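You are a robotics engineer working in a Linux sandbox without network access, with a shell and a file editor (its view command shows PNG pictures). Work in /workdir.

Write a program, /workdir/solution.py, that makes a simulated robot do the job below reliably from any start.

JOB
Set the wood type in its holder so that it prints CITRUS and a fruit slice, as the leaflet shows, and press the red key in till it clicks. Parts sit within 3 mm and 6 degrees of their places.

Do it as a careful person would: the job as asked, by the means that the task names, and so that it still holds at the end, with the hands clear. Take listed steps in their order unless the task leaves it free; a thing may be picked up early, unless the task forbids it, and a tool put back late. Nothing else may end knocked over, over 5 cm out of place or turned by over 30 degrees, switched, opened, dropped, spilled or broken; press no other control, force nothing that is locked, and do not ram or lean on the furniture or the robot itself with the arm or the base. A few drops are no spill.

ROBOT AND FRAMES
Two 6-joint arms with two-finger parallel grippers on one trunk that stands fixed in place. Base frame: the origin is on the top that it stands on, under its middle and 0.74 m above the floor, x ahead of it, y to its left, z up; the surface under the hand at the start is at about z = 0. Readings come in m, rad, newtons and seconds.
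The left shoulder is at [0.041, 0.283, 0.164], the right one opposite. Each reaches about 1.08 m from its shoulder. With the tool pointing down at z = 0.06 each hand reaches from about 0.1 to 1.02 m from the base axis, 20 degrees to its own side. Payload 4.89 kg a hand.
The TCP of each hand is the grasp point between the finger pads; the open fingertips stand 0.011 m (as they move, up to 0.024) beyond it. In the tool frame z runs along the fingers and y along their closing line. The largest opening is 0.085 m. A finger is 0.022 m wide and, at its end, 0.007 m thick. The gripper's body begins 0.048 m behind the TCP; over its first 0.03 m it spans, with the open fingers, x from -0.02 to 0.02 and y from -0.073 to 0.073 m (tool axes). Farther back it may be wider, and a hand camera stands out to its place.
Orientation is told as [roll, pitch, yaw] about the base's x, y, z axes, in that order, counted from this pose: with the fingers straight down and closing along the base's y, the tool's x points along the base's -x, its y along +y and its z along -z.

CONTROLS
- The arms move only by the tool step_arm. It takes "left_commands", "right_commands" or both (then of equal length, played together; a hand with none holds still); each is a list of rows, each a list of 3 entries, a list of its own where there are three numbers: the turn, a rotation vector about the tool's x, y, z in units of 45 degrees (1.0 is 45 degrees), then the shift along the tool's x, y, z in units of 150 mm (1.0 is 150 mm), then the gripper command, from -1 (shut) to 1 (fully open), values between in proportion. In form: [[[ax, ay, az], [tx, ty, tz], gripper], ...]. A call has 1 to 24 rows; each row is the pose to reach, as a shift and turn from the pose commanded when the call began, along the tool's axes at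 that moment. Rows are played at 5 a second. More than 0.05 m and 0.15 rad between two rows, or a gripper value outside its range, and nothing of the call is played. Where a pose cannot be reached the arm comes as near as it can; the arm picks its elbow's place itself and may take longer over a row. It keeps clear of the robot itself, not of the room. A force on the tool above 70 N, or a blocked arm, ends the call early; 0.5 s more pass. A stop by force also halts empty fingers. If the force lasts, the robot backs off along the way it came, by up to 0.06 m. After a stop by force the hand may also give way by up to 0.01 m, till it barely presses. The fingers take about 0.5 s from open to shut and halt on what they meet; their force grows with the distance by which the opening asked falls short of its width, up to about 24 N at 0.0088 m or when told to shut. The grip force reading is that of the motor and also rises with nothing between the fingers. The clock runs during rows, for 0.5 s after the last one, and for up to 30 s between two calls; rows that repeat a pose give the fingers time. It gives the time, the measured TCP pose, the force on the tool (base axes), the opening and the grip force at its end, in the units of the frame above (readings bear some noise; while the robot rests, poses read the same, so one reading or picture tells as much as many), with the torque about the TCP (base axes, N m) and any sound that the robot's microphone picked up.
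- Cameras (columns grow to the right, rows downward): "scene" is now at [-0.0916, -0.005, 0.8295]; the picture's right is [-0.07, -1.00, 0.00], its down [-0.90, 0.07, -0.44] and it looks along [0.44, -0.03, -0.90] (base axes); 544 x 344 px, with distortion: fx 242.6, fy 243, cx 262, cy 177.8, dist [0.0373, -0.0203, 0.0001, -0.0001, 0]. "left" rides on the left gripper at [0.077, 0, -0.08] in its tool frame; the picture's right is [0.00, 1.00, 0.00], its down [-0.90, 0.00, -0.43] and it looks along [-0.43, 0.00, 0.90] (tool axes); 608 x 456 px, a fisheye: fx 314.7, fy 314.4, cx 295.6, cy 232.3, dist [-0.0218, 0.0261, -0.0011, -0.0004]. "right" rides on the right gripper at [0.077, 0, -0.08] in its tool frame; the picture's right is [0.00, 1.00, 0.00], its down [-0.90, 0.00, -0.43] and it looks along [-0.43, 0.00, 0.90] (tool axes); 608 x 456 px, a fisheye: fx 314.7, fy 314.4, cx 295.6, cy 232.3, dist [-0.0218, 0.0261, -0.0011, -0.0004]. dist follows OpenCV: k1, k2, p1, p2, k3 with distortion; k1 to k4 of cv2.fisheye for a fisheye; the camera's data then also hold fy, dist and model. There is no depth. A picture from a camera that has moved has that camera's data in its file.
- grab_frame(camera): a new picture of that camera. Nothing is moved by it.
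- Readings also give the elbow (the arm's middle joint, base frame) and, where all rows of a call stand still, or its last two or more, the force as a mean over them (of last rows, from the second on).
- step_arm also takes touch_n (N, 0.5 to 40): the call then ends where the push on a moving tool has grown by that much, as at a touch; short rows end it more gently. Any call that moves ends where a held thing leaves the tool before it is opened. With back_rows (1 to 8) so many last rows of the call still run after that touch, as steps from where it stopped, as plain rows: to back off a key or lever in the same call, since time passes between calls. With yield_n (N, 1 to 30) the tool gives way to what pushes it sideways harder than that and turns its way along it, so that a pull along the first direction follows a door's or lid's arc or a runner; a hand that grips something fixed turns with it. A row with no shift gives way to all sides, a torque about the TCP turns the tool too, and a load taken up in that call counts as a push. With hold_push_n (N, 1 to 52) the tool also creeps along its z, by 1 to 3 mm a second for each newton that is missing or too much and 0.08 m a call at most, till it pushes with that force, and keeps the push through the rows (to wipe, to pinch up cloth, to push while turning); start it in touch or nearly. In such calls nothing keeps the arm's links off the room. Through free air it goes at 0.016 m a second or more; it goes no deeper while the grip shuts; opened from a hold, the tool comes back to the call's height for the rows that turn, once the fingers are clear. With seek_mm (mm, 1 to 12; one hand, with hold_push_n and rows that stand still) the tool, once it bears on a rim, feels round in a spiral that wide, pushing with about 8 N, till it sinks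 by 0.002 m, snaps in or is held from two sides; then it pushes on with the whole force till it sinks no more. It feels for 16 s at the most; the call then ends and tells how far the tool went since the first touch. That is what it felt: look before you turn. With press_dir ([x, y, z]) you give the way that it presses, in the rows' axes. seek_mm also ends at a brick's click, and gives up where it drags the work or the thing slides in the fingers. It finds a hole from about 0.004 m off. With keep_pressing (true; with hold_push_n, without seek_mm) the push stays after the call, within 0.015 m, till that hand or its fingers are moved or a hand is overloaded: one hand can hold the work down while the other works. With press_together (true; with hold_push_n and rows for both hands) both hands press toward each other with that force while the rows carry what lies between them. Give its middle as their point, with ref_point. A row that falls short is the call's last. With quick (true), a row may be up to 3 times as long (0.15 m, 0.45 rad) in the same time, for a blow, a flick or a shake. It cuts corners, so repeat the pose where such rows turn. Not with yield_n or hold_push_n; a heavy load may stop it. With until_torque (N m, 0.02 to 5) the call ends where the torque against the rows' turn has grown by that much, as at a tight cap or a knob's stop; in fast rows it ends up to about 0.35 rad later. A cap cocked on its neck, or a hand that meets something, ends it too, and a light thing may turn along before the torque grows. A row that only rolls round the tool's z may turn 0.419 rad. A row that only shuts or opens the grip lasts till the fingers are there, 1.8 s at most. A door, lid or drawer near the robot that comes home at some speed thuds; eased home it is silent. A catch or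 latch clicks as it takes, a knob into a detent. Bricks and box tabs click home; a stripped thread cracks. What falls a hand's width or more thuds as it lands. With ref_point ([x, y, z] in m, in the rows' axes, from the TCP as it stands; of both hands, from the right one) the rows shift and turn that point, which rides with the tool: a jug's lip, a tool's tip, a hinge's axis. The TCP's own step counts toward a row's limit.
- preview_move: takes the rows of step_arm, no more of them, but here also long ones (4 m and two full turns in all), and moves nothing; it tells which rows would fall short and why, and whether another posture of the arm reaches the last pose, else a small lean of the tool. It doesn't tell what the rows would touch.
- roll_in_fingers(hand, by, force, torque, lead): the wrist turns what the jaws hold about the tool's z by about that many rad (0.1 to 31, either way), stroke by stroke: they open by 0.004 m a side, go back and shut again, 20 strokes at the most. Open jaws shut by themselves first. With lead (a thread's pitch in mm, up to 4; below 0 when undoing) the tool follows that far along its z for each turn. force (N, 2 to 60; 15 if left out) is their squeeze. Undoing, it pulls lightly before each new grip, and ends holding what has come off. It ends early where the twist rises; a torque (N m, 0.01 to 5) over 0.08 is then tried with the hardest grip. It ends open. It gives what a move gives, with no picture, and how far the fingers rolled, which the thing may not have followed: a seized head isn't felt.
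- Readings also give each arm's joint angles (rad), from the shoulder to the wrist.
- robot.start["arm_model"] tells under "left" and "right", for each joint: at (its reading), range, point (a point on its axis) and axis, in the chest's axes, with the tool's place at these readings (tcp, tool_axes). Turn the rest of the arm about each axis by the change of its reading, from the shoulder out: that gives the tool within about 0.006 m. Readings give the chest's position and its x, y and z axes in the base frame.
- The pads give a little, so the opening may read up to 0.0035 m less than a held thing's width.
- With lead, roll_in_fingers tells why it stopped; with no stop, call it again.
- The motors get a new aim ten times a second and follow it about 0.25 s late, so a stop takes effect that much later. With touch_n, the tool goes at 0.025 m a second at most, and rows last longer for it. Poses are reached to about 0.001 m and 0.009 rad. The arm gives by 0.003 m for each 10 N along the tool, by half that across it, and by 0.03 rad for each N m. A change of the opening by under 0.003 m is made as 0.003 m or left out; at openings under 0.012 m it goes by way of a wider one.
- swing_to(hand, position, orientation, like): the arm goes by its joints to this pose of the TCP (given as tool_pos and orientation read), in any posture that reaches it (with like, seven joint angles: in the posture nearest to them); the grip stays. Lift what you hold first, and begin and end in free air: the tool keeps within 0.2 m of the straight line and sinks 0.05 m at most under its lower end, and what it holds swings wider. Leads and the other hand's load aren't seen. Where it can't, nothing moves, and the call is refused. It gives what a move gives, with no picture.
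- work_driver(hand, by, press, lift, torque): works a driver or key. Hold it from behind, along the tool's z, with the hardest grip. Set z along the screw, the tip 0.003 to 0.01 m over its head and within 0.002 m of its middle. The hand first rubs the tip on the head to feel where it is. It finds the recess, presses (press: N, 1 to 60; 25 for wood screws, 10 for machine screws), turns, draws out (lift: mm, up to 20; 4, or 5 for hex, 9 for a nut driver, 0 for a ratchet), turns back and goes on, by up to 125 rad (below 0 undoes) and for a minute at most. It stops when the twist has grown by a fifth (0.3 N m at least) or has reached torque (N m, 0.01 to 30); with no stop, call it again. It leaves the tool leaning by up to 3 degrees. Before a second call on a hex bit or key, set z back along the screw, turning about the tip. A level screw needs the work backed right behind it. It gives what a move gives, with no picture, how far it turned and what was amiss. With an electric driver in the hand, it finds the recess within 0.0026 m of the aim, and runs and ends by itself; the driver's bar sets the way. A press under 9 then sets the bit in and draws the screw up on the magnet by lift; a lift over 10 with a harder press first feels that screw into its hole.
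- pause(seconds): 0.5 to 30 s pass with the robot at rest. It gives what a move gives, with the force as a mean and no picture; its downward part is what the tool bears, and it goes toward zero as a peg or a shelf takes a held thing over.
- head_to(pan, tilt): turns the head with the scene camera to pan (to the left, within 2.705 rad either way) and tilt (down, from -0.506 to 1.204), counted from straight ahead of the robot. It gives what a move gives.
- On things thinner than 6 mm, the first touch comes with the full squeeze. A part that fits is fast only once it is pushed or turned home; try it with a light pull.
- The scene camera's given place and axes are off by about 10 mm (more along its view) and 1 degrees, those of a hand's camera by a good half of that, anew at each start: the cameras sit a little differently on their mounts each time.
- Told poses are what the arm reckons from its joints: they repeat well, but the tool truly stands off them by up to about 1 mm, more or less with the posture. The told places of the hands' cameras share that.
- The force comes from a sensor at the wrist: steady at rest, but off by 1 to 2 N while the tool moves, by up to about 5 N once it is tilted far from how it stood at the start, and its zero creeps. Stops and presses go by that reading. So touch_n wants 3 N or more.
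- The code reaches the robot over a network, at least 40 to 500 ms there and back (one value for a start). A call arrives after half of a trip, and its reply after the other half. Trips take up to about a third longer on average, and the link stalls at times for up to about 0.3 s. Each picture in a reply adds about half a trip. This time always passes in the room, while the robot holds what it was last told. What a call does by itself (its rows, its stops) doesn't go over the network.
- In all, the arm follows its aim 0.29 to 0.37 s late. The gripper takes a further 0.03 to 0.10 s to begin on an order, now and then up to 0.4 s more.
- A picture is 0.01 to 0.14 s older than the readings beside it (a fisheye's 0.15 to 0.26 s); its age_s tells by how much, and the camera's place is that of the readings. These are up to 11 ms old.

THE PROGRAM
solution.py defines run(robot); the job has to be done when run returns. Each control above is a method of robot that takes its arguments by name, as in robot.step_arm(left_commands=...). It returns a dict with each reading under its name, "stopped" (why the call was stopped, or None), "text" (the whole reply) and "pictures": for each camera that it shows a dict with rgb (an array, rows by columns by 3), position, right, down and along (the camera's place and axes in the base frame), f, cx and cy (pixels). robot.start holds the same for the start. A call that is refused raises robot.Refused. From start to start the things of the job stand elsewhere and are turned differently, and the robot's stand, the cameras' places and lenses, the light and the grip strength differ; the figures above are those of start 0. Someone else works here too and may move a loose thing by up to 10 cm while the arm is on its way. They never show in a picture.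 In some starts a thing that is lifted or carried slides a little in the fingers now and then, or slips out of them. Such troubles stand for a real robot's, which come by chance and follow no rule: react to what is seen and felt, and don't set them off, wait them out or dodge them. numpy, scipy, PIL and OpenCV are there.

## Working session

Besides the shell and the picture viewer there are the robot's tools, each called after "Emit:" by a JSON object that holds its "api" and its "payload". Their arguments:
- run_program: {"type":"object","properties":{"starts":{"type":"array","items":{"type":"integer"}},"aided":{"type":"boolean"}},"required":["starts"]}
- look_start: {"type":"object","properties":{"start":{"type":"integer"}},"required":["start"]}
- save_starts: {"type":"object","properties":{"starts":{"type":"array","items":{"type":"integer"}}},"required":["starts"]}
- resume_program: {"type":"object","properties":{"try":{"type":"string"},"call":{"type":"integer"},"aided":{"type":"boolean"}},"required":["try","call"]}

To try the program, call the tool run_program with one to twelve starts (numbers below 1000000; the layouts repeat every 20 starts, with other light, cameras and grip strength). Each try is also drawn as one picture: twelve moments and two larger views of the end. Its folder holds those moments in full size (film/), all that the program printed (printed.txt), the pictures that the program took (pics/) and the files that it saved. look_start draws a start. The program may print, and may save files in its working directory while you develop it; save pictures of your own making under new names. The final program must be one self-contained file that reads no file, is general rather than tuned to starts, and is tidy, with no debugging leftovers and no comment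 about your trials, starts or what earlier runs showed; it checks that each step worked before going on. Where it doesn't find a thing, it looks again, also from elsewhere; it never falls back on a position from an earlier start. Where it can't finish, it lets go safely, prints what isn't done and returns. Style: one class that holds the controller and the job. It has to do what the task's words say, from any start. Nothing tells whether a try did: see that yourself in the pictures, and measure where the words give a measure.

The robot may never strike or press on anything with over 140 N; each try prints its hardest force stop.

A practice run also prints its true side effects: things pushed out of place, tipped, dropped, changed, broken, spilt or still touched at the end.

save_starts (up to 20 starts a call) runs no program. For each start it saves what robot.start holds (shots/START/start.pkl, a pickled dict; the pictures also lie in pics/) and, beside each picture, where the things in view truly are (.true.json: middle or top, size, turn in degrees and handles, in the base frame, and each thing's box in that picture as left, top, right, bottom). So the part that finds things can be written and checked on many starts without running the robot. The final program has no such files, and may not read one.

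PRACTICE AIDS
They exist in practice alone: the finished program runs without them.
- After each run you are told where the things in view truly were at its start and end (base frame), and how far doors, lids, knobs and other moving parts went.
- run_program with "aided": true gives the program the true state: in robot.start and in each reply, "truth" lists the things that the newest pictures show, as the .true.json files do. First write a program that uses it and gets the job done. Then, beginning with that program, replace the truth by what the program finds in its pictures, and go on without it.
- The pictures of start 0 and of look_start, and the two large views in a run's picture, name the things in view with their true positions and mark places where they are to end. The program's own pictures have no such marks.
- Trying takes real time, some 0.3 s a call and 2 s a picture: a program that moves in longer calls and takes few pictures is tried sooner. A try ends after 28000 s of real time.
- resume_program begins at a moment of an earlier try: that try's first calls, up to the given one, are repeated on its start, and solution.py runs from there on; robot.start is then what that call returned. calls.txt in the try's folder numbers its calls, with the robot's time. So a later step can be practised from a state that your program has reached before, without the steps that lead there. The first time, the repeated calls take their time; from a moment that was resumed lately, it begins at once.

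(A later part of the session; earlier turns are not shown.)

```bash
cd /workdir && cat ctl.py
```

```text
def raised(pose, by):
    return pose + [0, 0, by, 0, 0, 0]


def backed(pose, by):
    """The pose raised along the plane of the pads."""
    closing = axes(pose)[:, 1]
    way = UP - closing[2] * closing
    return pose + np.r_[by * way / way[2], 0, 0, 0]


def carried(pose, part, goal):
    """Where a hand that holds part at pose has to be for the part to be at goal."""
    R = goal.R @ part.R.T
    return np.r_[goal.p + R @ (pose[:3] - part.p), Rotation.from_matrix(R @ axes(pose) @ DOWN).as_euler('xyz')]


def grasp_pose(tips, yaw, pitch, width, roll=0.0):
    """The pose that has the middle of the fingertips at tips, once they have closed on width."""
    pose = np.r_[tips, Rotation.from_euler('ZXY', [yaw, roll, pitch]).as_euler('xyz')]
    pose[:3] -= fingertip(width) * axes(pose)[:, 2]
    return pose


def near(place, places, reach):
    """How many of the places lie within reach of place, as seen from above."""
    return sum(np.linalg.norm(place[:2] - other[:2]) < reach for other in places)


def tops(box):
    """Points on the highest face of a box."""
    R, p, half = box
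    k = np.abs(R[2]).argmax()
    spans = [[np.sign(R[2, i]) * half[i]] if i == k else np.linspace(-half[i], half[i], int(half[i] / (1.5 * MM)) + 2)
             for i in range(3)]
    return np.stack(np.meshgrid(*spans), -1).reshape(-1, 3) @ R.T + p


def distance(points, box):
    R, p, half = box
    beyond = np.abs((points - p) @ R) - half
    return (np.linalg.norm(np.maximum(beyond, 0), axis=1) + np.minimum(beyond.max(1), 0)).min(initial=1.0)


# ---------------------------------------------------------------- the job

TRAVEL_Z = 0.088
CLEAR_Z = 0.40
WRIST_RANGE = 3.0
GRIP_HEIGHT = 11.5 * MM
TIP_FROM, TIP_TO = np.radians([-35, 55])
HOLDER_VIEWS = [(-0.07, 0), (0.07, 0), (0, 0.8), (0, 1.57), (0, 2.5), (0, -1.57)]
FIRST_SURVEY = [(0.39, 0.24, 0, 0), (0.39, 0.02, 0, 0), (0.39, -0.22, 0, 0), (0.22, -0.2, 0.25, 0), (0.22, 0, 0.25, 0),
                (0.24, 0.19, 0.25, 0)]
SECOND_SURVEY = [(0.35, 0.32, 0, -0.6), (0.38, 0.13, 0, 0), (0.38, -0.1, 0, 0), (0.36, -0.28, 0, 0.6),
                 (0.2, -0.22, 0.3, 1.2), (0.16, -0.06, 0.3, 0.5), (0.2, 0.1, 0.3, -1.0)]


class Stuck(Exception):
    """The job can't go on."""


class TypeSetter:
    """Works with one hand at a time, while the other arm is swung out of the way."""

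    def __init__(self, robot):
        self.robot, self.reply = robot, robot.start
        self.bases = {hand: np.array(robot.start['arm_model'][hand]['point'][0][:2]) for hand in SIDE}
        self.aims = {hand: np.r_[self.reply[hand + '_tool_pos'], self.reply[hand + '_orientation']] for hand in SIDE}
        self.openings = dict.fromkeys(SIDE, SPAN)
        self.hand, self.cameras = 'right', {}
        self.holder, self.held, self.loose, self.placed = None, None, [], []
        self.last_seen, self.fallen = {}, set()
        self.blind_poses, self.missed_poses, self.used = [], [], []
        self.key_top, self.clicked = None, False
        self.floor = level_grid((-0.1, -0.65), (0.7, 0.65), 5 * MM, 0)
        self.bare = np.zeros(self.floor.shape[:2], bool)

    # ------------------------------------------------------------ moving

    @property
    def aim(self):
        return self.aims[self.hand]

    @property
    def pose(self):
        pose = np.r_[self.reply[self.hand + '_tool_pos'], self.reply[self.hand + '_orientation']]
        pose[5] = self.aim[5] + wrap(pose[5] - self.aim[5])
        return pose

    @property
    def opening(self):
        return self.reply[self.hand + '_opening']

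    def winding(self, pose):
        """How far the last joint is turned from its middle at pose."""
        wrist = (pose[:3] - 0.242 * axes(pose)[:, 2])[:2] - self.bases[self.hand]
        return wrap(pose[5] - heading(wrist) - SIDE[self.hand] * np.arcsin(min(1, 0.134 / np.linalg.norm(wrist))))

    def unwound(self, pose):
        """The pose, with its yaw counted so that the wrist stays within its range."""
        return np.r_[pose[:5], wrap(pose[5] - self.winding(pose)) + self.winding(pose)]

    def rows(self, poses):
        here, grip = axes(self.aim), float(2 * self.openings[self.hand] / SPAN - 1)
        rows, twist = [], np.zeros(3)
        for pose in poses:
            short = Rotation.from_matrix(here.T @ axes(pose)).as_rotvec()
            twist = min(short, short - 2 * np.pi * unit(short), key=lambda way: np.linalg.norm(way - twist))
            rows.append([(twist / (np.pi / 4)).tolist(), (here.T @ (pose[:3] - self.aim[:3]) / 0.15).tolist(), grip])
        return {self.hand + '_commands': rows}

    def path(self, goals, step, twist):
        poses = [self.aim]
        for goal in goals:
            start, way = poses[-1], goal - poses[-1]
            count = int(np.ceil(max(np.linalg.norm(way[:3]) / step, np.linalg.norm(way[3:]) / twist, 1)))
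            poses += [start + way * k / count for k in range(1, count + 1)]
        return poses[1:]

    def move(self, *goals, step=0.035, rest=2, **options):
        """Goes through the goals on straight lines. Tells whether nothing stopped the hand."""
        poses = self.path(goals, step, 0.12)
        poses += poses[-1:] * rest
        for first in range(0, len(poses), 24):
            self.reply = self.robot.step_arm(**self.rows(poses[first:first + 24]), **options)
            self.aims[self.hand] = poses[first:first + 24][-1]
            self.clicked |= any(sound in str(self.reply.get('heard')) for sound in ('snap', 'click'))
            if self.reply['stopped']:
                self.aims[self.hand] = self.pose
                return False
        miss = self.pose - self.aim
        if rest and np.abs(miss[:3]).max() > 3 * MM:
            self.aims[self.hand] = self.pose
        elif rest and not options:
            self.aims[self.hand] = self.aim + miss / 4
        return True

    def rise(self):
        for _ in range(3):
            if self.pose[2] < TRAVEL_Z - 3 * MM:
                self.move(np.r_[self.aim[:2], TRAVEL_Z, self.aim[3:]], step=0.015)

    def route(self, start, goal):
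        """The way from start to goal over everything on the table. Near the leaflet, the hand turns over the holder."""
        goal, height = self.unwound(goal), max(start[2], goal[2], TRAVEL_Z)
        high = [np.r_[pose[:2], height, pose[3:]] for pose in (start, goal)]
        stops = high[:1] if start[2] < height - MM else []
        if self.hand in self.cameras and np.linalg.norm((goal - start)[3:]) > 0.3:
            points = self.obstacles()
            room = [self.room(points[points[:, 2] > 0.06], pose, SPAN) for pose in np.linspace(*high, 12)]
            if min(room) < min(room[0], room[-1], 0):
                stops += [np.r_[self.holder.p[:2], pose[2:]] for pose in high]
        return stops + (high[1:] if goal[2] < height - MM else []) + [goal]

    def travel(self, goal):
        return self.move(*self.route(self.aim, goal)) and np.linalg.norm(self.pose[:3] - goal[:3]) < 8 * MM

    def reaches(self, *goals):
        stops = [self.aim]
        for goal in goals:
            if abs(self.winding(goal)) > WRIST_RANGE:
                return False
            stops += self.route(stops[-1], goal)
        poses = self.path(stops[1:], 1.0, 1.5)
        return len(poses) <= 24 and 'every row is in reach' in self.robot.preview_move(**self.rows(poses))['text']

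    def grip(self, opening):
        self.openings[self.hand] = opening
        self.move(self.aim, rest=2)

    def swing(self, angles):
        """Swings the raised arm round its base, outward from straight ahead."""
        side, base = SIDE[self.hand], self.bases[self.hand]
        poses = [np.r_[base + (turn(side * angle * UP) @ [0.42, -side * 0.134, 0])[:2], CLEAR_Z, 0, 0, side * angle]
                 for angle in angles]
        if not self.move(np.r_[self.aim[:2], CLEAR_Z, self.aim[3:]], *poses, step=0.045, rest=0):
            raise Stuck(f'the {self.hand} arm met something while it was raised')

    def park(self):
        self.swing(np.linspace(0, 2.5, 11))

    def change_hands(self):
        self.travel(self.over_holder(0, 0.2))
        self.park()
        self.hand = 'left' if self.hand == 'right' else 'right'
        self.swing(np.linspace(2.5, 0, 11))
        self.move(self.over_holder(0, CLEAR_Z), rest=0)
        if self.hand not in self.cameras:
            self.find_holder()
        self.holder = self.cameras[self.hand].holder
        self.travel(self.over_holder(0, TRAVEL_Z))

    def over_holder(self, yaw, z):
        return np.r_[self.holder.p[:2], z, 0, 0, yaw]

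    # ------------------------------------------------------------ looking

    def look(self):
        picture, camera = self.robot.grab_frame(camera=self.hand)['pictures'][self.hand], self.cameras.get(self.hand)
        shot = make_shot(picture, camera.mount if camera else np.zeros(6))
        shot.blinds = hand_boxes(self.pose, self.opening, MM if camera else 5 * MM)[:7]
        return shot

    def look_from(self, pose):
        self.openings[self.hand] = SPAN
        self.travel(pose)
        return self.look()

    def find_holder(self):
        """Finds the holder, and from it how this hand's camera sits on its mount."""
        row = self.row(4 * MM)
        for x, y in ((0.33, 0), (0.3, -0.1), (0.3, 0.1), (0.38, 0), (0.24, 0)):
            first = self.look_from(np.array([x, y, 0.2, 0, 0.25, 0]))
            holder = spot_holder(first, row)
            if holder is None or not in_frame(first, project(first, plinth_corners(holder))).all():
                continue
            side, holder = SIDE[self.hand], body('holder', holder.R, holder.p * [1, 1, 0])
            poses = [np.r_[holder.p + [0, side * y, 0.1], 0, 0, -side * yaw] for y, yaw in HOLDER_VIEWS]
            shots = [self.look_from(pose) for pose in poses]
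            mount, holder = calibrate([first] + shots, holder, row)
            if holder.support > 0.75:
                self.cameras[self.hand] = Record(mount=mount, holder=holder, views=list(zip(poses, shots)))
                self.holder = holder
                return
        raise Stuck('the holder was not found')

    def row(self, margin):
        return [box_of(self.slot(name), margin) for name in self.placed]

    def fixtures(self, margin):
        return holder_boxes(self.holder, margin) + self.row(margin)

    def others(self, margin, place=None):
        """Boxes round the loose parts, but for the one at place."""
        return [box_of(part, margin) for part in self.loose if place is None or not near(place, [part.p], 15 * MM)]

    def note(self, shot, reach=0.22, expected=None):
        """Remembers the bare table and the loose parts that a picture shows."""
        if self.held:
            shot.blinds.append(box_of(self.in_hand(), 3 * MM))
        blinds = self.fixtures(1.5 * MM)
        bare = sample(blur(shot.table, 1), project(shot, self.floor)) > 0.7
        bare &= in_sight(shot, self.floor, blinds) & self.cells_near(shot.p, 1.3 * shot.p[2])
        patches = ndimage.label(ndimage.binary_erosion(bare))[0]
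        large = (np.bincount(patches.ravel()) > 150)[patches] & (patches > 0)
        self.bare |= ndimage.binary_dilation(large)
        self.loose = [part for part in self.loose if not large[self.cells_near(part.p, 8 * MM)].all()]
        reach, seen, tried = min(reach, 1.6 * shot.p[2]), [], []
        places = [(expected.p, expected.name == 'key')] if expected else []
        for centre, red in places + seeds(shot, blinds, reach) + seeds(shot, blinds + self.others(2 * MM), reach):
            names = [name for name in WIDTH if (name == 'key') == red and name not in self.placed]
            if not names or near(centre, tried, 3 * MM) or near(centre, [part.p for part in seen], 15 * MM):
                continue
            tried.append(centre)
            part = recognise(shot, blinds + self.others(2 * MM, centre), centre, names, self.fallen)
            if part and part.score > (0.92 if red else 0.85) and part.support > 0.68:
                part.merit = part.score + 0.2 * part.support - 0.5 * np.linalg.norm(part.p - shot.p)
                self.remember(part)
                seen.append(part)
        return seen

    def cells_near(self, point, reach):
        return np.linalg.norm(self.floor[..., :2] - point[:2], axis=-1) < reach

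    def cells_under(self, thing):
        half = PLINTH if thing is self.holder else SHAPES[thing.name].half + RELIEF
        return (np.abs((self.floor + thing.p[2] * UP - thing.p) @ thing.R) < half + 15 * MM).all(-1)

    def remember(self, part):
        if all(other.merit < part.merit + 0.03 for other in self.loose if near(other.p, [part.p], 15 * MM)):
            self.forget(part)
            self.loose.append(part)

    def forget(self, part):
        self.loose = [other for other in self.loose if not near(other.p, [part.p], 15 * MM)]

    def known(self, name):
        return max((part for part in self.loose if part.name == name), key=lambda part: part.merit, default=None)

    def survey(self, stops, wanted=None):
        """Looks at the table from each stop, or until the wanted part is seen."""
        for pose in stops:
            if not self.known(wanted) and self.reaches(pose):
                self.note(self.look_from(pose))
        self.travel(self.over_holder(0, 0.2))

    def stops(self, table):
        side = SIDE[self.hand]
        return [np.array([x, side * y, 0.2, 0, pitch, side * yaw]) for x, y, pitch, yaw in table]

    def search_holder(self, name, least):
        """Looks whether a part that was lost lies on the holder."""
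        views = [(self.look_from(pose), empty) for pose, empty in self.cameras[self.hand].views]
        part = fit_stray(views, name, self.holder, self.row(0), self.row(1.5 * MM) + self.others(3 * MM))
        if part.score > least and (np.abs((part.p - self.holder.p) @ self.holder.R) < PLINTH + 17 * MM)[:2].all():
            part.stray, part.merit = True, 2
            self.loose.append(part)
        else:
            for shot, _ in views:
                self.note(shot)

    def locate(self, name):
        last = self.last_seen.get(name, self.aim)[:2]
        if not self.known(name) and name in self.fallen and near(last, [self.holder.p], 0.2):
            self.search_holder(name, 0.45)
        for attempt in range(3):
            if not self.known(name):
                if attempt == 2:
                    self.change_hands()
                stops = self.stops(SECOND_SURVEY + (FIRST_SURVEY if attempt or name in self.last_seen else []))
                self.survey(sorted(stops, key=lambda pose: np.linalg.norm(pose[:2] - [0.05, 0] - last)), name)
            if not self.known(name) and name in self.fallen:
                self.search_holder(name, 0.25)
        if not self.known(name):
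            raise Stuck(f'the {name} was not found')
        self.last_seen[name] = self.known(name).p
        return self.known(name)

    def in_hand(self):
        R = axes(self.pose)
        return body(self.held.name, R @ self.held.R, self.pose[:3] + R @ self.held.p)
< truncated lines 325-401 >
...und(grasp_pose(tips, yaw, pitch, width)))

    def stray_grasps(self, part):
        """The ways to free a part that lies anyhow: across any of its sides, with the hand leaning as they do."""
        R, middle, half = box_of(part)
        for k, sign, pitch, shift, lift in itertools.product(range(3), (-1, 1), (0, 0.35, -0.35), (0, -5, 5, -9, 9),
                                                             (-4, -2, 0, 2, 4)):
            roll, yaw = np.arcsin(sign * R[2, k]), heading(sign * R[:, k]) - np.pi / 2
            frame = turn(yaw * UP) @ turn([roll, 0, 0])
            tips = middle + frame @ [shift * MM, 0, lift * MM]
            low = tips[2] - 11 * MM * abs(np.sin(pitch)) - (half[k] + 14 * MM) * abs(np.sin(roll))
            if abs(roll) < 0.7 and low > 2 * MM and np.abs(frame[:, 2] @ R) @ half > (lift + 7) * MM:
                yield Record(use='free', cost=2 * abs(roll) + abs(pitch) + 0.08 * abs(shift) + 0.12 * lift, part=part,
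                             width=2 * half[k], pose=self.unwound(grasp_pose(tips, yaw, pitch, 2 * half[k], roll)))

    def next_turn(self, use, part, pose):
        """How a part that the hand holds at pose is best laid down, so that it is easy to take again."""
        side, flat = SIDE[self.hand], levelled(part.R)
        yaw = -side * np.pi / 2
        R = turn((yaw - pose[5]) * UP) @ flat
        if use == 'tip':
            R = turn(np.pi / 2 * np.array([side, 0, 0])) @ R
        elif use == 'free':
            return R
        elif abs(flat[2, 2]) < 0.9:
            R = turn((-yaw - heading(flat[:, 2])) * UP) @ flat
        elif flat[2, 2] > 0 and abs(pose[4]) > 0.1:
            R = turn(wrap(yaw * np.sign(pose[4]) - pose[5]) * UP) @ flat
        return R

    def free_spot(self, part, pose, R, points):
        """A free place on the table, within reach, for a part that the hand holds at pose and lays down turned to R."""
        places = level_grid((0.14, -0.2), (0.4, 0.201), 0.02, rest_height(part.name, R)).reshape(-1, 3)
        tried = 0
        for place in sorted(places, key=lambda p: (near(p, self.used, 0.03) // 3, np.linalg.norm(p[:2] - [0.32, 0]))):
            if tried == 8 or np.linalg.norm(points[:, :2] - place[:2], axis=1).min() < 0.038:
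                continue
            goal = body(part.name, R, place)
            poses = [carried(pose, part, goal)]
            if R[2, 2] < 0.9:
                poses += [grasp_pose(place, -SIDE[self.hand] * np.pi / 2, pitch, 0.03) for pitch in (TIP_FROM, TIP_TO)]
            if min(self.room(points, other, 0.044) for other in poses) > 3 * MM:
                tried += 1
                if self.reaches(pose, poses[0]):
                    return goal
        return None

    def ranked(self, grasps, points):
        """The grasps that there is room for, the best first, and only one for each use and turn of the hand."""
        roomy, best = [], {}
        for grasp in grasps:
            grasp.blind, misses = [sum((np.abs(grasp.pose - pose) < [0.015] * 3 + [0.2] * 3).all() for pose in poses)
                                   for poses in (self.blind_poses, self.missed_poses)]
            grasp.cost += 0.5 * grasp.blind + misses + 0.05 * abs(grasp.pose[5] - self.aim[5])
            for spare in (14, 10, 7, 4.5) if misses < 3 and self.room(points, grasp.pose, grasp.width) > 0 else ():
                grasp.opening = grasp.width + spare * MM
                room = self.room(points, grasp.pose, grasp.opening)
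                if room > 0:
                    grasp.cost += (12 / spare) ** 2 / 3 - 50 * min(room, 0.005)
                    roomy.append(grasp)
                    break
        for grasp in sorted(roomy, key=lambda grasp: grasp.cost):
            best.setdefault((grasp.use, *grasp.pose[3:].round(2), *grasp.part.R[0].round(2)), grasp)
        return best.values()

    def plan(self, part):
        """The best grasp that this hand has room and reach for, with the part's next place."""
        points = self.obstacles(part.p)
        for grasps in (() if part.stray else self.grasps(part), self.stray_grasps(part)):
            for grasp in self.ranked(grasps, points):
                if grasp.use == 'set':
                    grasp.goal = self.slot(part.name)
                    if self.reaches(grasp.pose, carried(grasp.pose, grasp.part, grasp.goal)):
                        return grasp
                elif self.reaches(grasp.pose):
                    R = self.next_turn(grasp.use, grasp.part, grasp.pose)
                    grasp.goal = self.free_spot(grasp.part, grasp.pose, R, points)
                    if grasp.goal:
                        return grasp
        return None

    # ------------------------------------------------------------ handling

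    def approach(self, name):
        """Hovers over a part where it was seen a moment ago, and gives the grasp to take it with."""
        changed = False
        for _ in range(10):
            part = self.locate(name)
            grasp = self.plan(part)
            if grasp:
                self.openings[self.hand] = grasp.opening
                self.travel(backed(grasp.pose, TRAVEL_Z + 12 * MM * part.stray - grasp.pose[2]))
                self.forget(part)
                if part.stray or grasp.blind:
                    return grasp
                seen = [other for other in self.note(self.look(), 0.15, part) if other.name == name]
                if not seen:
                    self.blind_poses.append(grasp.pose)
                for twin in (twin for other in seen for twin in twins(other)):
                    if np.linalg.norm(twin.p - grasp.part.p) < 5 * MM and np.trace(twin.R.T @ grasp.part.R) > 2.99:
                        grasp.pose, grasp.part = self.unwound(carried(grasp.pose, grasp.part, twin)), twin
                        return grasp
            elif not self.ranked(self.stray_grasps(part), self.obstacles(part.p)):
                self.shove(part)
            elif not near(self.aim, [self.holder.p], 0.01):
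                self.travel(self.over_holder(0, TRAVEL_Z))
            elif not changed:
                self.change_hands()
                changed = True
            else:
                break
        raise Stuck(f'neither hand can get at the {name}')

    def shove(self, part):
        """Pushes a part that is hemmed in toward the open, with the shut fingers."""
        points, (R, middle, half) = self.obstacles(part.p), box_of(part)
        depth, pushes = np.abs(R[2]) @ half, []
        walls = points[points[:, 2] > middle[2] - depth + 5 * MM]
        for angle, bite, quarter in itertools.product(np.radians(np.arange(0, 360, 30)), (10, 5, 2.5), range(4)):
            way = turn(angle * UP) @ self.holder.R[:, 0]
            tips = middle - (np.abs(way @ R) @ half + (13 - quarter % 2 * 4) * MM) * way + (depth - bite * MM) * UP
            pose = self.unwound(grasp_pose(tips, heading(way) + quarter * np.pi / 2, 0, 0))
            gaps = [distance(walls, box_of(nudged(part, by * MM * way))) for by in (0, 5, 15, 25)]
            if min(gaps) > min(gaps[0], 0) - MM and self.room(points, pose, 0) > 0:
                pushes.append((sum(gaps) + bite * MM, pose, way))
        for _, pose, way in sorted(pushes, key=lambda push: -push[0])[:8]:
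            if self.reaches(pose):
                self.openings[self.hand] = 0
                self.travel(raised(pose, 15 * MM))
                self.move(pose, step=0.003, touch_n=3)
                self.move(self.aim + np.r_[28 * MM * way, 0, 0, 0], step=0.003, touch_n=5)
                self.rise()
                break
        self.forget(part)
        self.lose(part.name)

    def pick_up(self, grasp):
        pads = hand_boxes(grasp.pose, grasp.opening)[:2]
        low = min(p[2] - np.abs(R[2]) @ half for R, p, half in pads)
        above = backed(grasp.pose, tops(box_of(grasp.part))[:, 2].max() + 5 * MM - low)
        if self.move(above, step=0.02, rest=1):
            self.move(backed(grasp.pose, -1.5 * MM * (grasp.use == 'free')), step=0.005, rest=1, touch_n=5)
        if np.linalg.norm(self.pose[:3] - grasp.pose[:3]) < 3 * MM:
            self.grip(0)
            if -4.5 * MM < self.opening - grasp.width < 1.5 * MM or grasp.part.stray and self.opening > 10 * MM:
                self.forget(grasp.part)
                self.bare |= self.cells_under(grasp.part)
                self.hold(grasp.part)
                self.held.p[1] = 0
                self.rise()
                return self.holds()
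            self.grip(max(grasp.opening, self.opening + 5 * MM))
        self.move(above, step=0.01, rest=0)
        self.rise()
        return False

    def let_go(self, opening):
        self.grip(opening)
        self.held = None
        self.rise()

    def above(self, goal):
        """The hand's pose that has the held part at goal, without leaning the fingers sideways."""
        pose = self.unwound(carried(self.pose, self.in_hand(), goal))
        pose[3] = 0
        return pose

    def carry(self, goal):
        """Brings the held part over goal. Tells whether it got there."""
        hover = self.above(goal)
        for _ in range(2):
            if self.holds() and self.travel(np.r_[hover[:2], TRAVEL_Z, hover[3:]]):
                return self.holds()
        return False

    def put_down(self, goal):
        for _ in range(3):
            if not self.carry(goal):
                return
            self.note(self.look(), 0.15)
            points = self.obstacles()
            if np.linalg.norm(points[:, :2] - goal.p[:2], axis=1).min() > 0.03:
                break
            goal = self.free_spot(self.in_hand(), self.aim, goal.R, points) or goal
        if self.move(self.above(nudged(goal, 12 * MM * UP)), step=0.02, rest=0):
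            self.move(self.above(nudged(goal, -4 * MM * UP)), step=0.002, touch_n=3)
        if self.holds():
            goal.merit = 0
            self.loose.append(goal)
            self.used.append(goal.p)
            if goal.name == 'key' and self.key_top is not None:
                self.key_top = goal.R[:, 2]
            self.let_go(self.opening + 14 * MM)

    def set_aside(self):
        """Lays the held part on the table, to take it afresh."""
        self.rise()
        if self.holds():
            part = self.in_hand()
            R = self.next_turn('move', part, self.aim * [1, 1, 1, 0, 0, 1])
            goal = self.free_spot(part, self.aim, R, self.obstacles())
            if goal is None:
                raise Stuck(f'there is no free place for the {part.name}')
            self.put_down(goal)

    def insert(self, name):
        """Lowers the held part into the holder a little to the left of its place, and slides it up to the row."""
        slot, along = self.slot(name), np.r_[self.holder.R[:, 0], 0, 0, 0]

        def height():
            return self.in_hand().p[2] - slot.p[2] if self.holds() else np.nan

        def lower(force):
            self.move(raised(self.aim, -max(height(), 0) - 3 * MM), step=0.002, touch_n=force)

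        def slide(by):
            goal = self.aim + by * along
            for force in (4, 6):
                self.move(self.aim + ((goal - self.aim) @ along) * along, step=0.0015, touch_n=force)

        for gap in (1.1, 2.4) if name == 'key' else (5, 9):
            entry = nudged(slot, -gap * MM * along[:3])
            if not self.carry(entry):
                return False
            if self.move(self.above(nudged(entry, 26 * MM * UP)), step=0.01, rest=1):
                self.move(self.above(entry), step=0.0025, rest=1, touch_n=8)
            if not height() > 17 * MM:
                break
        if 8 * MM < height() < 17 * MM:
            self.move(self.aim, rest=1, hold_push_n=8, seek_mm=3)
        if name != 'key' and height() < 8 * MM:
            slide((gap + 6) * MM)
            if height() < 8 * MM:
                lower(4)
        elif height() < 1.5 * MM and not self.clicked:
            # The key catches only beside the left wall, and only right side up.
            slide(-4 * MM)
            self.move(raised(self.aim, 8.5 * MM), step=0.003)
            if self.holds():
                lower(6)
            if height() < 1.5 * MM and not self.clicked:
                self.hold(body(name, self.in_hand().R @ turn([0, np.pi, 0]), self.in_hand().p))
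                self.key_top = -UP
                return False
        if not height() < 8 * MM:
            return False
        self.let_go(0.04)
        return True

    def press_key(self):
        """Presses the key with the shut fingers, harder each time, until it has clicked and is fully home."""
        self.grip(0)
        tips = self.slot('key').p + 10 * MM * UP - 4.5 * MM * self.holder.R[:, 0]
        pose = grasp_pose(tips, self.aim[5], 0, 0)
        self.move(raised(pose, 14 * MM), step=0.02, rest=1)
        self.move(raised(pose, -2 * MM), step=0.002, touch_n=4)
        for force in (14, 26, 38, 52):
            self.move(self.aim, rest=8, hold_push_n=force)
            if self.clicked:
                self.move(self.aim, rest=8, hold_push_n=force)
                break
        self.rise()

    def seated(self, name):
        """Presses the key home, or looks whether a block sits at its place."""
        if name == 'key':
            self.press_key()
            return self.clicked
        return self.is_set(self.look(), name) or self.is_set(self.look_from(self.over_holder(0, 0.1)), name)

    def set_part(self, name):
        for _ in range(16):
            grasp = self.approach(name)
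            self.clicked = False
            if not self.pick_up(grasp):
                self.missed_poses.append(grasp.pose)
            elif grasp.use != 'set':
                self.put_down(grasp.goal)
            elif not self.insert(name):
                self.set_aside()
            elif self.seated(name):
                self.placed.append(name)
                return
            else:
                self.lose(name)
        raise Stuck(f'the {name} could not be set')

    def work(self):
        for self.hand in ('left', 'right'):
            self.swing([0])
        self.hand = 'left'
        self.park()
        self.hand = 'right'
        self.find_holder()
        self.survey(self.stops(FIRST_SURVEY))
        for name in ROW:
            self.set_part(name)
        shot = self.look_from(self.over_holder(0, 0.1))
        amiss = [name for name in ROW[:-1] if not self.is_set(shot, name)]
        if amiss:
            raise Stuck(f'not seen in place: {", ".join(amiss)}')

    def finish(self):
        """Lays down what is still held, and takes the hand away."""
        if self.held:
            self.set_aside()
        self.move(np.r_[self.aim[:2], max(self.aim[2], 0.22), self.aim[3:]])


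def run(robot):
    job = TypeSetter(robot)
    try:
        job.work()
    except (Stuck, robot.Refused) as trouble:
        print(f'Not done: {trouble}. Still to set: {", ".join(ROW[len(job.placed):]) or "nothing"}.')
    job.finish()
```

```bash
cd /workdir && sed -n 322,405p ctl.py
```

```text
    def in_hand(self):
        R = axes(self.pose)
        return body(self.held.name, R @ self.held.R, self.pose[:3] + R @ self.held.p)

    def hold(self, part):
        R = axes(self.pose)
        self.held = body(part.name, R.T @ part.R, R.T @ (part.p - self.pose[:3]))

    def holds(self):
        """Tells whether the part is still between the pads."""
        if self.held and self.reply['stopped']:
            self.grip(0)
        if self.held and self.opening < 8 * MM:
            self.lose(self.held.name)
        return self.held is not None

    def lose(self, name):
        self.fallen.add(name)
        self.last_seen[name] = self.pose[:3]
        self.held, self.key_top = None, None

    def is_set(self, shot, name):
        """Whether the picture shows a block seated at its place in the holder."""
        slot = self.slot(name)
        _, x, support = align([shot], lambda x: nudged(slot, slot.R @ [x[0], x[1], 0], x[2] * UP), [3 * MM, MM, 0.03],
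                              sign_edges, (5, 3, 1.5))
        return support > 0.65 and (np.abs(x) < [2.5 * MM, 2.5 * MM, 0.08]).all()

    # ------------------------------------------------------------ planning

    def obstacles(self, without=None):
        """Points on the tops of all things. Whatever isn't known to be low is taken to rise as a leaflet does."""
        known = self.bare | np.any([self.cells_under(thing) for thing in [self.holder] + self.loose], axis=0)
        inward = ndimage.distance_transform_edt(~known) * 5 * MM
        strange = (inward > 0) & (inward < 0.1) & (self.floor[..., 0] > 0.14)
        heights = np.minimum(2.75 * inward[strange], np.where(self.floor[strange][:, 0] > 0.36, 0.27, 0.03))
        fixed = np.concatenate([tops(box) for box in self.fixtures(-1e-6)])
        fixed[:, 2] = ground(fixed, self.holder, self.row(0))
        return np.concatenate([self.floor[strange] + heights[:, None] * UP, fixed, *map(tops, self.others(0, without))])

    @staticmethod
    def room(points, pose, opening):
        """By how much the hand keeps more than its due distance from the points."""
        points = points[np.linalg.norm(points[:, :2] - pose[:2], axis=1) < 0.14 + 0.25 * abs(pose[4])]
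        return min(distance(points, box) - due * MM
                   for box, due in zip(hand_boxes(pose, opening), (0.6, 0.6, 0.6, 0.6, 4, 4, 8, 8, 8, 10)))

    def slot(self, name):
        """A part's place in the holder, where the row starts at the right wall."""
        before = sum(WIDTH[other] + 0.12 for other in ROW[:ROW.index(name)])
        x = MOUTH[0] - (before + WIDTH[name] / 2) * MM
        return body(name, self.holder.R, self.holder.p + self.holder.R @ [x, 0, BED + SHAPES[name].half[2]])

    def grasps(self, part):
        """The ways to take a part: to set it, to tip it a quarter turn toward face up, or only to move it."""
        poses = twins(part)
        if part.name == 'key' and self.key_top is not None:
            poses = [twin for twin in poses if twin.R[:, 2] @ self.key_top > -0.5]
        for twin, k, sign in itertools.product(poses, range(3), (-1, 1)):
            if abs(twin.R[2, k]) > 0.2:
                continue
            _, middle, half = box_of(twin)
            width, yaw = 2 * half[k], heading(sign * twin.R[:, k]) - np.pi / 2
            ahead = turn(yaw * UP)[:, 0]
            depth = rest_height(twin.name, twin.R)
            foot = np.r_[middle[:2], twin.p[2] - depth]
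            overhang = max(0, 13 * MM - np.abs(ahead @ twin.R) @ half)
            ways = []
            if twin.R[2, 2] > 0.9 and k == 1:
                ways.append(('set', 0, foot + GRIP_HEIGHT * UP - overhang * twin.R[:, 0], 0))
            if k < 2 and (twin.R[:, 2] @ ahead < -0.9 or twin.R[2, 2] < -0.9):
                depths = depth, rest_height(twin.name, turn(np.pi / 2 * np.cross(UP, ahead)) @ twin.R)
                need = 2.5 * MM + 11 * MM * np.abs(np.sin([TIP_FROM, TIP_TO])) - depths
                ways.append(('tip', 1, twin.p + need[0] * UP - need[1] * ahead, TIP_FROM))
            for pitch, shift in ((0, 0), (0, 1), (0, -1), (0.3, 0), (-0.3, 0), (0.6, 0)) if twin is poses[0] else ():
                height = max(depth - 3 * MM, 3 * MM + 11 * MM * abs(np.sin(pitch)), GRIP_HEIGHT * (foot[2] > BED - 2 * MM))
                ways.append(('move', 2 + 2 * abs(pitch) + 0.3 * abs(shift), foot + height * UP + shift * overhang * ahead, pitch))
            for use, cost, tips, pitch in ways:
                yield Record(use=use, cost=cost, part=twin, width=width,
                             pose=self.unwound(grasp_pose(tips, yaw, pitch, width)))

    def stray_grasps(self, part):
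        """The ways to free a part that lies anyhow: across any of its sides, with the hand leaning as they do."""
        R, middle, half = box_of(part)
```

```bash
cd /workdir && python3 sumlog.py '030_start50' | fold -w 220; cat lg.sh; cat dev.py
```

```text
030_start50  |  C: set STOP#46[ the held thing left the tool ] MISS STRAYsc0.27 move STRAYsc-0.27 tip STOP#113[ the held thing left the tool ] STRAYsc-0.15 STRAYsc-0.26 STRAYsc-0.23 CHANGE STRAYsc-0.20 STRAYsc-0.23 STRAY
sc-0.29 STRAYsc-0.12 STRAYsc-0.33 tip STRAYsc-0.13 tip set  |  S: set STOP#613[ the held thing left the tool ] INSERT-FAIL STRAYsc-0.03 set  |  key: tip set STRAYsc0.32 STRAYsc0.31 free 'snap'#774 'pop'#775 set STOP#805[
 the force on the tool passed its limit at 70 N (the reading] STRAYsc0.26 STRAYsc0.33 free set 'snap'#904 
# usage: lg.sh run from_pattern nlines [width]   (brief: only touches, stops, grips of interest)
grep -A100000 -m1 -- "$2" runs/$1/log.txt | grep -v "preview:\|^< put_down\|^< set_aside\|^< note \[\]\|^< plan [stm]" | awk -v all=$ALL '!/^      #/ || all || /TOUCH|stopped|heard|seek/' | head -$3 | sed -E 's/^ +//; s/ T\[[^]]*\]//; s/stopped in row [0-9]+ \((right|left) hand\)://; s/ cpu[0-9.]+//; s/, /,/g; s/ t[0-9.]+ / /; s/\{.touch_n.: ([0-9]+)\}/t\1/' | cut -c1-${4:-150}


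# ================= practice logging only
import sys, pickle, time, traceback, warnings
warnings.simplefilter('ignore')
LOG = open('log.txt', 'w')
def log(*a): print(*a, file=LOG, flush=True)
def r1(v, k=1000, n=1): return np.round(np.array(v) * k, n).tolist()
def desc(x):
    if isinstance(x, Record) and hasattr(x, 'use'):
        return '%s %s pose %s %s open %.0f' % (x.use, desc(x.part), r1(x.pose[:3]), r1(x.pose[3:], 57.3, 0), x.opening * 1000)
    if isinstance(x, Record) and hasattr(x, 'name'):
        return '%s@%s/%s' % (x.name, r1(x.p), r1(Rotation.from_matrix(x.R).as_euler('xyz'), 57.3)) + ''.join(' %s%.2f' % (k[:2], getattr(x, k)) for k in ('score', 'support') if hasattr(x, k))
    if isinstance(x, Record): return 'shot'
    if isinstance(x, np.ndarray): return str(r1(x[:3]) + r1(x[3:], 57.3, 0))
    if isinstance(x, list): return '[' + '; '.join(map(desc, x)) + ']'
    return str(x)
class Spy:
    def __init__(s, robot): s.r = robot; s.start = robot.start; s.Refused = robot.Refused; s.n = 0; s.pics = 0
    def __getattr__(s, k):
        def call(**kw):
            out = getattr(s.r, k)(**kw); s.n += 1
            if k == 'step_arm':
                h = 'left' if 'left_commands' in kw else 'right'
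                opt = {a: b for a, b in kw.items() if 'commands' not in a}
                extra = [(a, b) for a, b in out.items() if not a.startswith(('left_', 'right_', 'chest', 'head p', 'clock', 'stopped', 'text', 'pictures', 'truth', 'right joints', 'left joints'))]
                log('      #%d t%.1f %s n%d %s %s o%.1f F%s T%s' % (s.n, out['clock'], h[0], len(kw[h + '_commands']), r1(out[h + '_tool_pos']), r1(out[h + '_orientation'], 57.3), out[h + '_opening'] * 1000, r1(out[h + '_wrist_force'], 1), r1(out[h + '_wrist_torque'], 1, 2)), opt or '', (out['stopped'] or '').replace('the force on the tool changed by as much as was asked', 'TOUCH').split('; the com')[0][:150], extra or '')
            if k == 'preview_move' and 'every row is in' not in out['text']: log('      preview:', out['text'][:160].replace('\n', ' | '))
            if k == 'grab_frame': s.pic = out['pictures'][kw['camera']]; s.pics += 1
            return out
        return call
def trace(name, after=None):
    f = getattr(TypeSetter, name)
    def g(self, *a, **k):
        t = time.process_time()
        if not after: log('>', name, *map(desc, a))
        out = f(self, *a, **k)
        log('<', name, desc(out), after(self) if after else '', 'cpu%.1f' % (time.process_time() - t))
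        return out
    setattr(TypeSetter, name, g)
def saved(self):
    state = {k: v for k, v in vars(self).items() if k not in ('robot', 'floor')}
    state['reply'] = {k: v for k, v in self.reply.items() if k != 'pictures'}
    state['cameras'] = {h: Record(mount=c.mount, holder=c.holder, views=[(p, s.number) for p, s in c.views]) for h, c in self.cameras.items()}
    pickle.dump((self.robot.pic, state), open('s%03d.pkl' % self.robot.n, 'wb'))
    return 's%03d' % self.robot.n
_look = TypeSetter.look
def look(self):
    shot = _look(self); shot.number = self.robot.n; return shot
TypeSetter.look = look
trace('look', saved)
trace('note', lambda s: '')
trace('find_holder', lambda s: desc(s.holder) + str(r1(s.cameras[s.hand].mount)))
trace('plan', lambda s: '')
for n in ('set_part', 'pick_up', 'put_down', 'insert', 'press_key', 'change_hands', 'set_aside', 'is_set', 'search_holder', 'lose', 'shove'): trace(n)
_align = align
def align(shots, place, spread, edges_of, reaches, blinds=()):
    out = _align(shots, place, spread, edges_of, reaches, blinds)
    if sys._getframe(1).f_code.co_name == 'is_set' or (sys._getframe(1).f_code.co_name == 'fit' and len(reaches) == 2): log('    align', r1(out[1]), round(out[2], 2))
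    return out
_fit_stray = fit_stray
def fit_stray(*a):
    out = _fit_stray(*a); log('    stray', desc(out)); return out
_run = run
def run(robot):
    spy = Spy(robot)
    try: _run(spy)
    except Exception: log(traceback.format_exc()); print(traceback.format_exc()[-300:])
    log('END')
def resumed(robot, path):
    job = TypeSetter.__new__(TypeSetter)
    vars(job).update(pickle.load(open(path, 'rb'))[1])
    job.robot = Spy(robot); job.floor = level_grid((-0.1, -0.65), (0.7, 0.65), 5 * MM, 0)
    for c in job.cameras.values():
        views = []
        for p, n in c.views:
            shot = make_shot(pickle.load(open(path.rsplit('/', 1)[0] + '/s%03d.pkl' % n, 'rb'))[0], c.mount); shot.number = n; views.append((p, shot))
        c.views = views
    return job
```

```bash
cd /workdir && sh lg.sh 030_start50 "set_part key" 140 210
```

```text
> set_part key
< look shot s668
< note [key@[192.1,-152.9,8.0]/[-101.0,90.0,0.0] sc0.98 su0.78] 
> pick_up tip key@[192.1,-152.9,8.0]/[-101.0,90.0,0.0] pose [189.2,-138.1,28.1] [0.0,-35.0,-79.0] open 44
< pick_up True 
> put_down key@[380.0,-0.0,10.0]/[0.0,0.0,90.0]
< look shot s674
#676 l n10 [380.5,-20.9,25.4] [0.3,55.0,-89.6] o30.1 F[3.8,4.2,1.4] t3  TOUCH 
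< look shot s682
< note [key@[380.3,-1.0,10.0]/[0.0,0.0,89.9] sc0.98 su0.96] 
> pick_up set key@[380.3,-1.0,10.0]/[0.0,0.0,89.9] pose [380.3,-6.0,35.1] [0.0,0.0,-90.0] open 44
< pick_up True 
> insert key
#690 l n12 [264.2,115.9,58.0] [0.0,0.1,90.8] o30.1 F[1.3,-1.3,-8.2] t8  TOUCH 
< insert True 
> press_key
#696 l n11 [264.3,114.6,66.9] [0.0,0.1,90.8] o0.0 F[0.2,0.2,0.7] t4  TOUCH 
< press_key None 
> lose key
< lose None 
> search_holder key 0.45
< look shot s704
< look shot s706
< look shot s708
< look shot s710
< look shot s712
< look shot s715
stray key@[264.4,111.3,31.5]/[-2.3,-6.6,87.9] sc0.32
< note [E@[236.5,-214.6,10.0]/[0.0,0.0,-94.8] sc0.97 su0.79] 
< note [O@[313.8,278.5,10.0]/[0.0,0.0,83.7] sc0.94 su0.83] 
< search_holder None 
< look shot s718
< note [O@[313.2,277.4,10.0]/[0.0,0.0,85.6] sc0.96 su0.98] 
< look shot s721
< look shot s724
< note [O@[313.7,277.8,10.0]/[0.0,0.0,83.8] sc0.93 su0.88] 
< look shot s727
< look shot s730
< note [O@[313.1,277.4,10.0]/[0.0,0.0,84.3] sc0.94 su0.90] 
< look shot s733
< look shot s736
< note [O@[313.0,276.9,10.0]/[0.0,0.0,84.9] sc0.96 su0.86] 
< look shot s739
< note [E@[235.5,-213.6,10.0]/[0.0,0.0,-96.9] sc0.94 su0.83] 
< look shot s742
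< note [E@[236.8,-213.6,10.0]/[0.0,0.0,-98.1] sc0.96 su0.82] 
< look shot s745
< note [E@[236.5,-213.4,10.0]/[0.0,0.0,-96.8] sc0.94 su0.91] 
< look shot s748
< look shot s751
< note [E@[236.7,-213.0,10.0]/[0.0,0.0,-96.4] sc0.96 su0.91] 
< look shot s754
< note [E@[235.9,-212.9,10.0]/[0.0,0.0,-97.2] sc0.97 su0.96] 
> search_holder key 0.25
< look shot s757
< look shot s759
< look shot s761
< look shot s763
< look shot s765
< look shot s768
stray key@[264.3,111.1,31.5]/[-177.3,6.4,-92.7] sc0.31
< search_holder None 
< plan free key@[264.3,111.1,31.5]/[-177.3,6.4,-92.7] sc0.31 pose [263.4,116.1,57.0] [-3.0,0.0,87.0] open 44 
> pick_up free key@[264.3,111.1,31.5]/[-177.3,6.4,-92.7] sc0.31 pose [263.4,116.1,57.0] [-3.0,0.0,87.0] open 44
#774 l n3 [263.5,116.5,55.8] [-2.8,0.0,87.0] o30.4 F[0.0,0.3,0.1]   [('heard','snap')]
#775 l n5 [263.6,116.5,87.9] [-2.8,0.0,87.0] o30.4 F[0.2,0.6,-0.8]   [('heard','pop')]
< pick_up True 
> put_down key@[380.0,-0.0,10.0]/[-180.0,0.0,90.2]
< look shot s778
#780 l n11 [380.4,-8.2,35.3] [-0.1,6.5,-89.8] o30.4 F[0.8,0.8,-0.1] t3  TOUCH 
< look shot s786
< note [key@[381.0,0.8,10.0]/[0.0,0.0,90.0] sc0.98 su0.98] 
> pick_up set key@[381.0,0.8,10.0]/[0.0,0.0,90.0] pose [381.0,-4.2,35.1] [0.0,0.0,-90.0] open 44
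< pick_up True 
> insert key
#794 l n12 [264.1,115.4,61.0] [-0.1,-0.2,90.1] o30.1 F[0.4,-0.1,-0.8] t8  TOUCH 
< insert True 
> press_key
#800 l n11 [263.8,115.1,69.5] [-0.1,-0.2,90.1] o0.0 F[0.5,0.1,0.9] t4  TOUCH 
#805 l n4 [264.0,114.1,64.9] [0.1,0.3,90.1] o0.0 F[-1.2,2.5,5.9]   the force on the tool passed its limit at 70 N (the readings are from after the stop) [('stops so far','1,the hardest at 70 N')]
< press_key None 
> lose key
< lose None 
> search_holder key 0.45
< look shot s808
< look shot s810
< look shot s812
< look shot s814
< look shot s816
< look shot s819
stray key@[264.3,111.7,32.2]/[-2.3,-11.1,89.8] sc0.26
< note [E@[236.5,-214.2,10.0]/[0.0,0.0,-97.3] sc0.96 su0.86] 
< note [O@[313.9,278.6,10.0]/[0.0,0.0,83.9] sc0.95 su0.87] 
< search_holder None 
< look shot s822
< note [O@[313.2,278.0,10.0]/[0.0,0.0,85.4] sc0.96 su0.96] 
< look shot s825
< look shot s828
< note [O@[313.5,277.8,10.0]/[0.0,0.0,83.8] sc0.90 su0.85] 
< look shot s831
< look shot s834
< note [O@[313.1,277.4,10.0]/[0.0,0.0,84.4] sc0.96 su0.97] 
< look shot s837
< look shot s840
< look shot s843
< note [E@[235.8,-213.5,10.0]/[0.0,0.0,-96.9] sc0.91 su0.76] 
< look shot s846
< note [E@[236.7,-213.4,10.0]/[0.0,0.0,-97.6] sc0.95 su0.72] 
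< look shot s849
< note [E@[236.8,-213.2,10.0]/[0.0,0.0,-97.1] sc0.94 su0.91] 
< look shot s852
< look shot s855
< note [E@[236.8,-212.6,10.0]/[0.0,0.0,-96.6] sc0.97 su0.92] 
< look shot s858
< note [E@[235.9,-212.7,10.0]/[0.0,0.0,-97.3] sc0.97 su0.96] 
> search_holder key 0.25
< look shot s861
< look shot s863
< look shot s865
< look shot s867
< look shot s869
< look shot s872
stray key@[264.6,111.0,31.5]/[176.9,-5.8,87.5] sc0.33
< search_holder None 
< plan free key@[264.6,111.0,31.5]/[176.9,-5.8,87.5] sc0.33 pose [263.4,116.1,57.0] [-3.0,0.0,87.0] open 44 
> pick_up free key@[264.6,111.0,31.5]/[176.9,-5.8,87.5] sc0.33 pose [263.4,116.1,57.0] [-3.0,0.0,87.0] open 44
< pick_up True 
> put_down key@[380.0,-0.0,10.0]/[180.0,-0.0,-89.8]
< look shot s882
#884 l n10 [379.8,-6.8,35.1] [0.1,5.5,-89.9] o30.4 F[0.9,0.8,0.6] t3  TOUCH [('stops so far','1,the hardest at 70 N')]
< look shot s890
< note [key@[380.5,2.0,10.0]/[0.0,0.0,89.3] sc0.97 su0.95] 
> pick_up set key@[380.5,2.0,10.0]/[0.0,0.0,-90.7] pose [380.6,7.0,35.1] [0.0,0.0,-91.0] open 44
< pick_up True 
> insert key
#897 l n12 [264.1,115.8,60.3] [0.0,0.1,-89.5] o30.1 F[0.6,0.1,-2.5] t8  TOUCH [('stops so far','1,the hardest at 70 N')]
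< insert True 
> press_key
#903 l n11 [263.6,115.0,69.4] [0.1,0.1,-89.5] o0.0 F[0.4,1.1,0.4] t4  TOUCH [('stops so far','1,the hardest at 70 N')]
#904 l n9 [263.7,114.5,65.0] [0.1,0.1,-89.5] o0.0 F[-3.2,3.9,14.2] {'hold_push_n': 14}  [('heard','snap'),('stops so far','1,the hardest at 70 N')]
```

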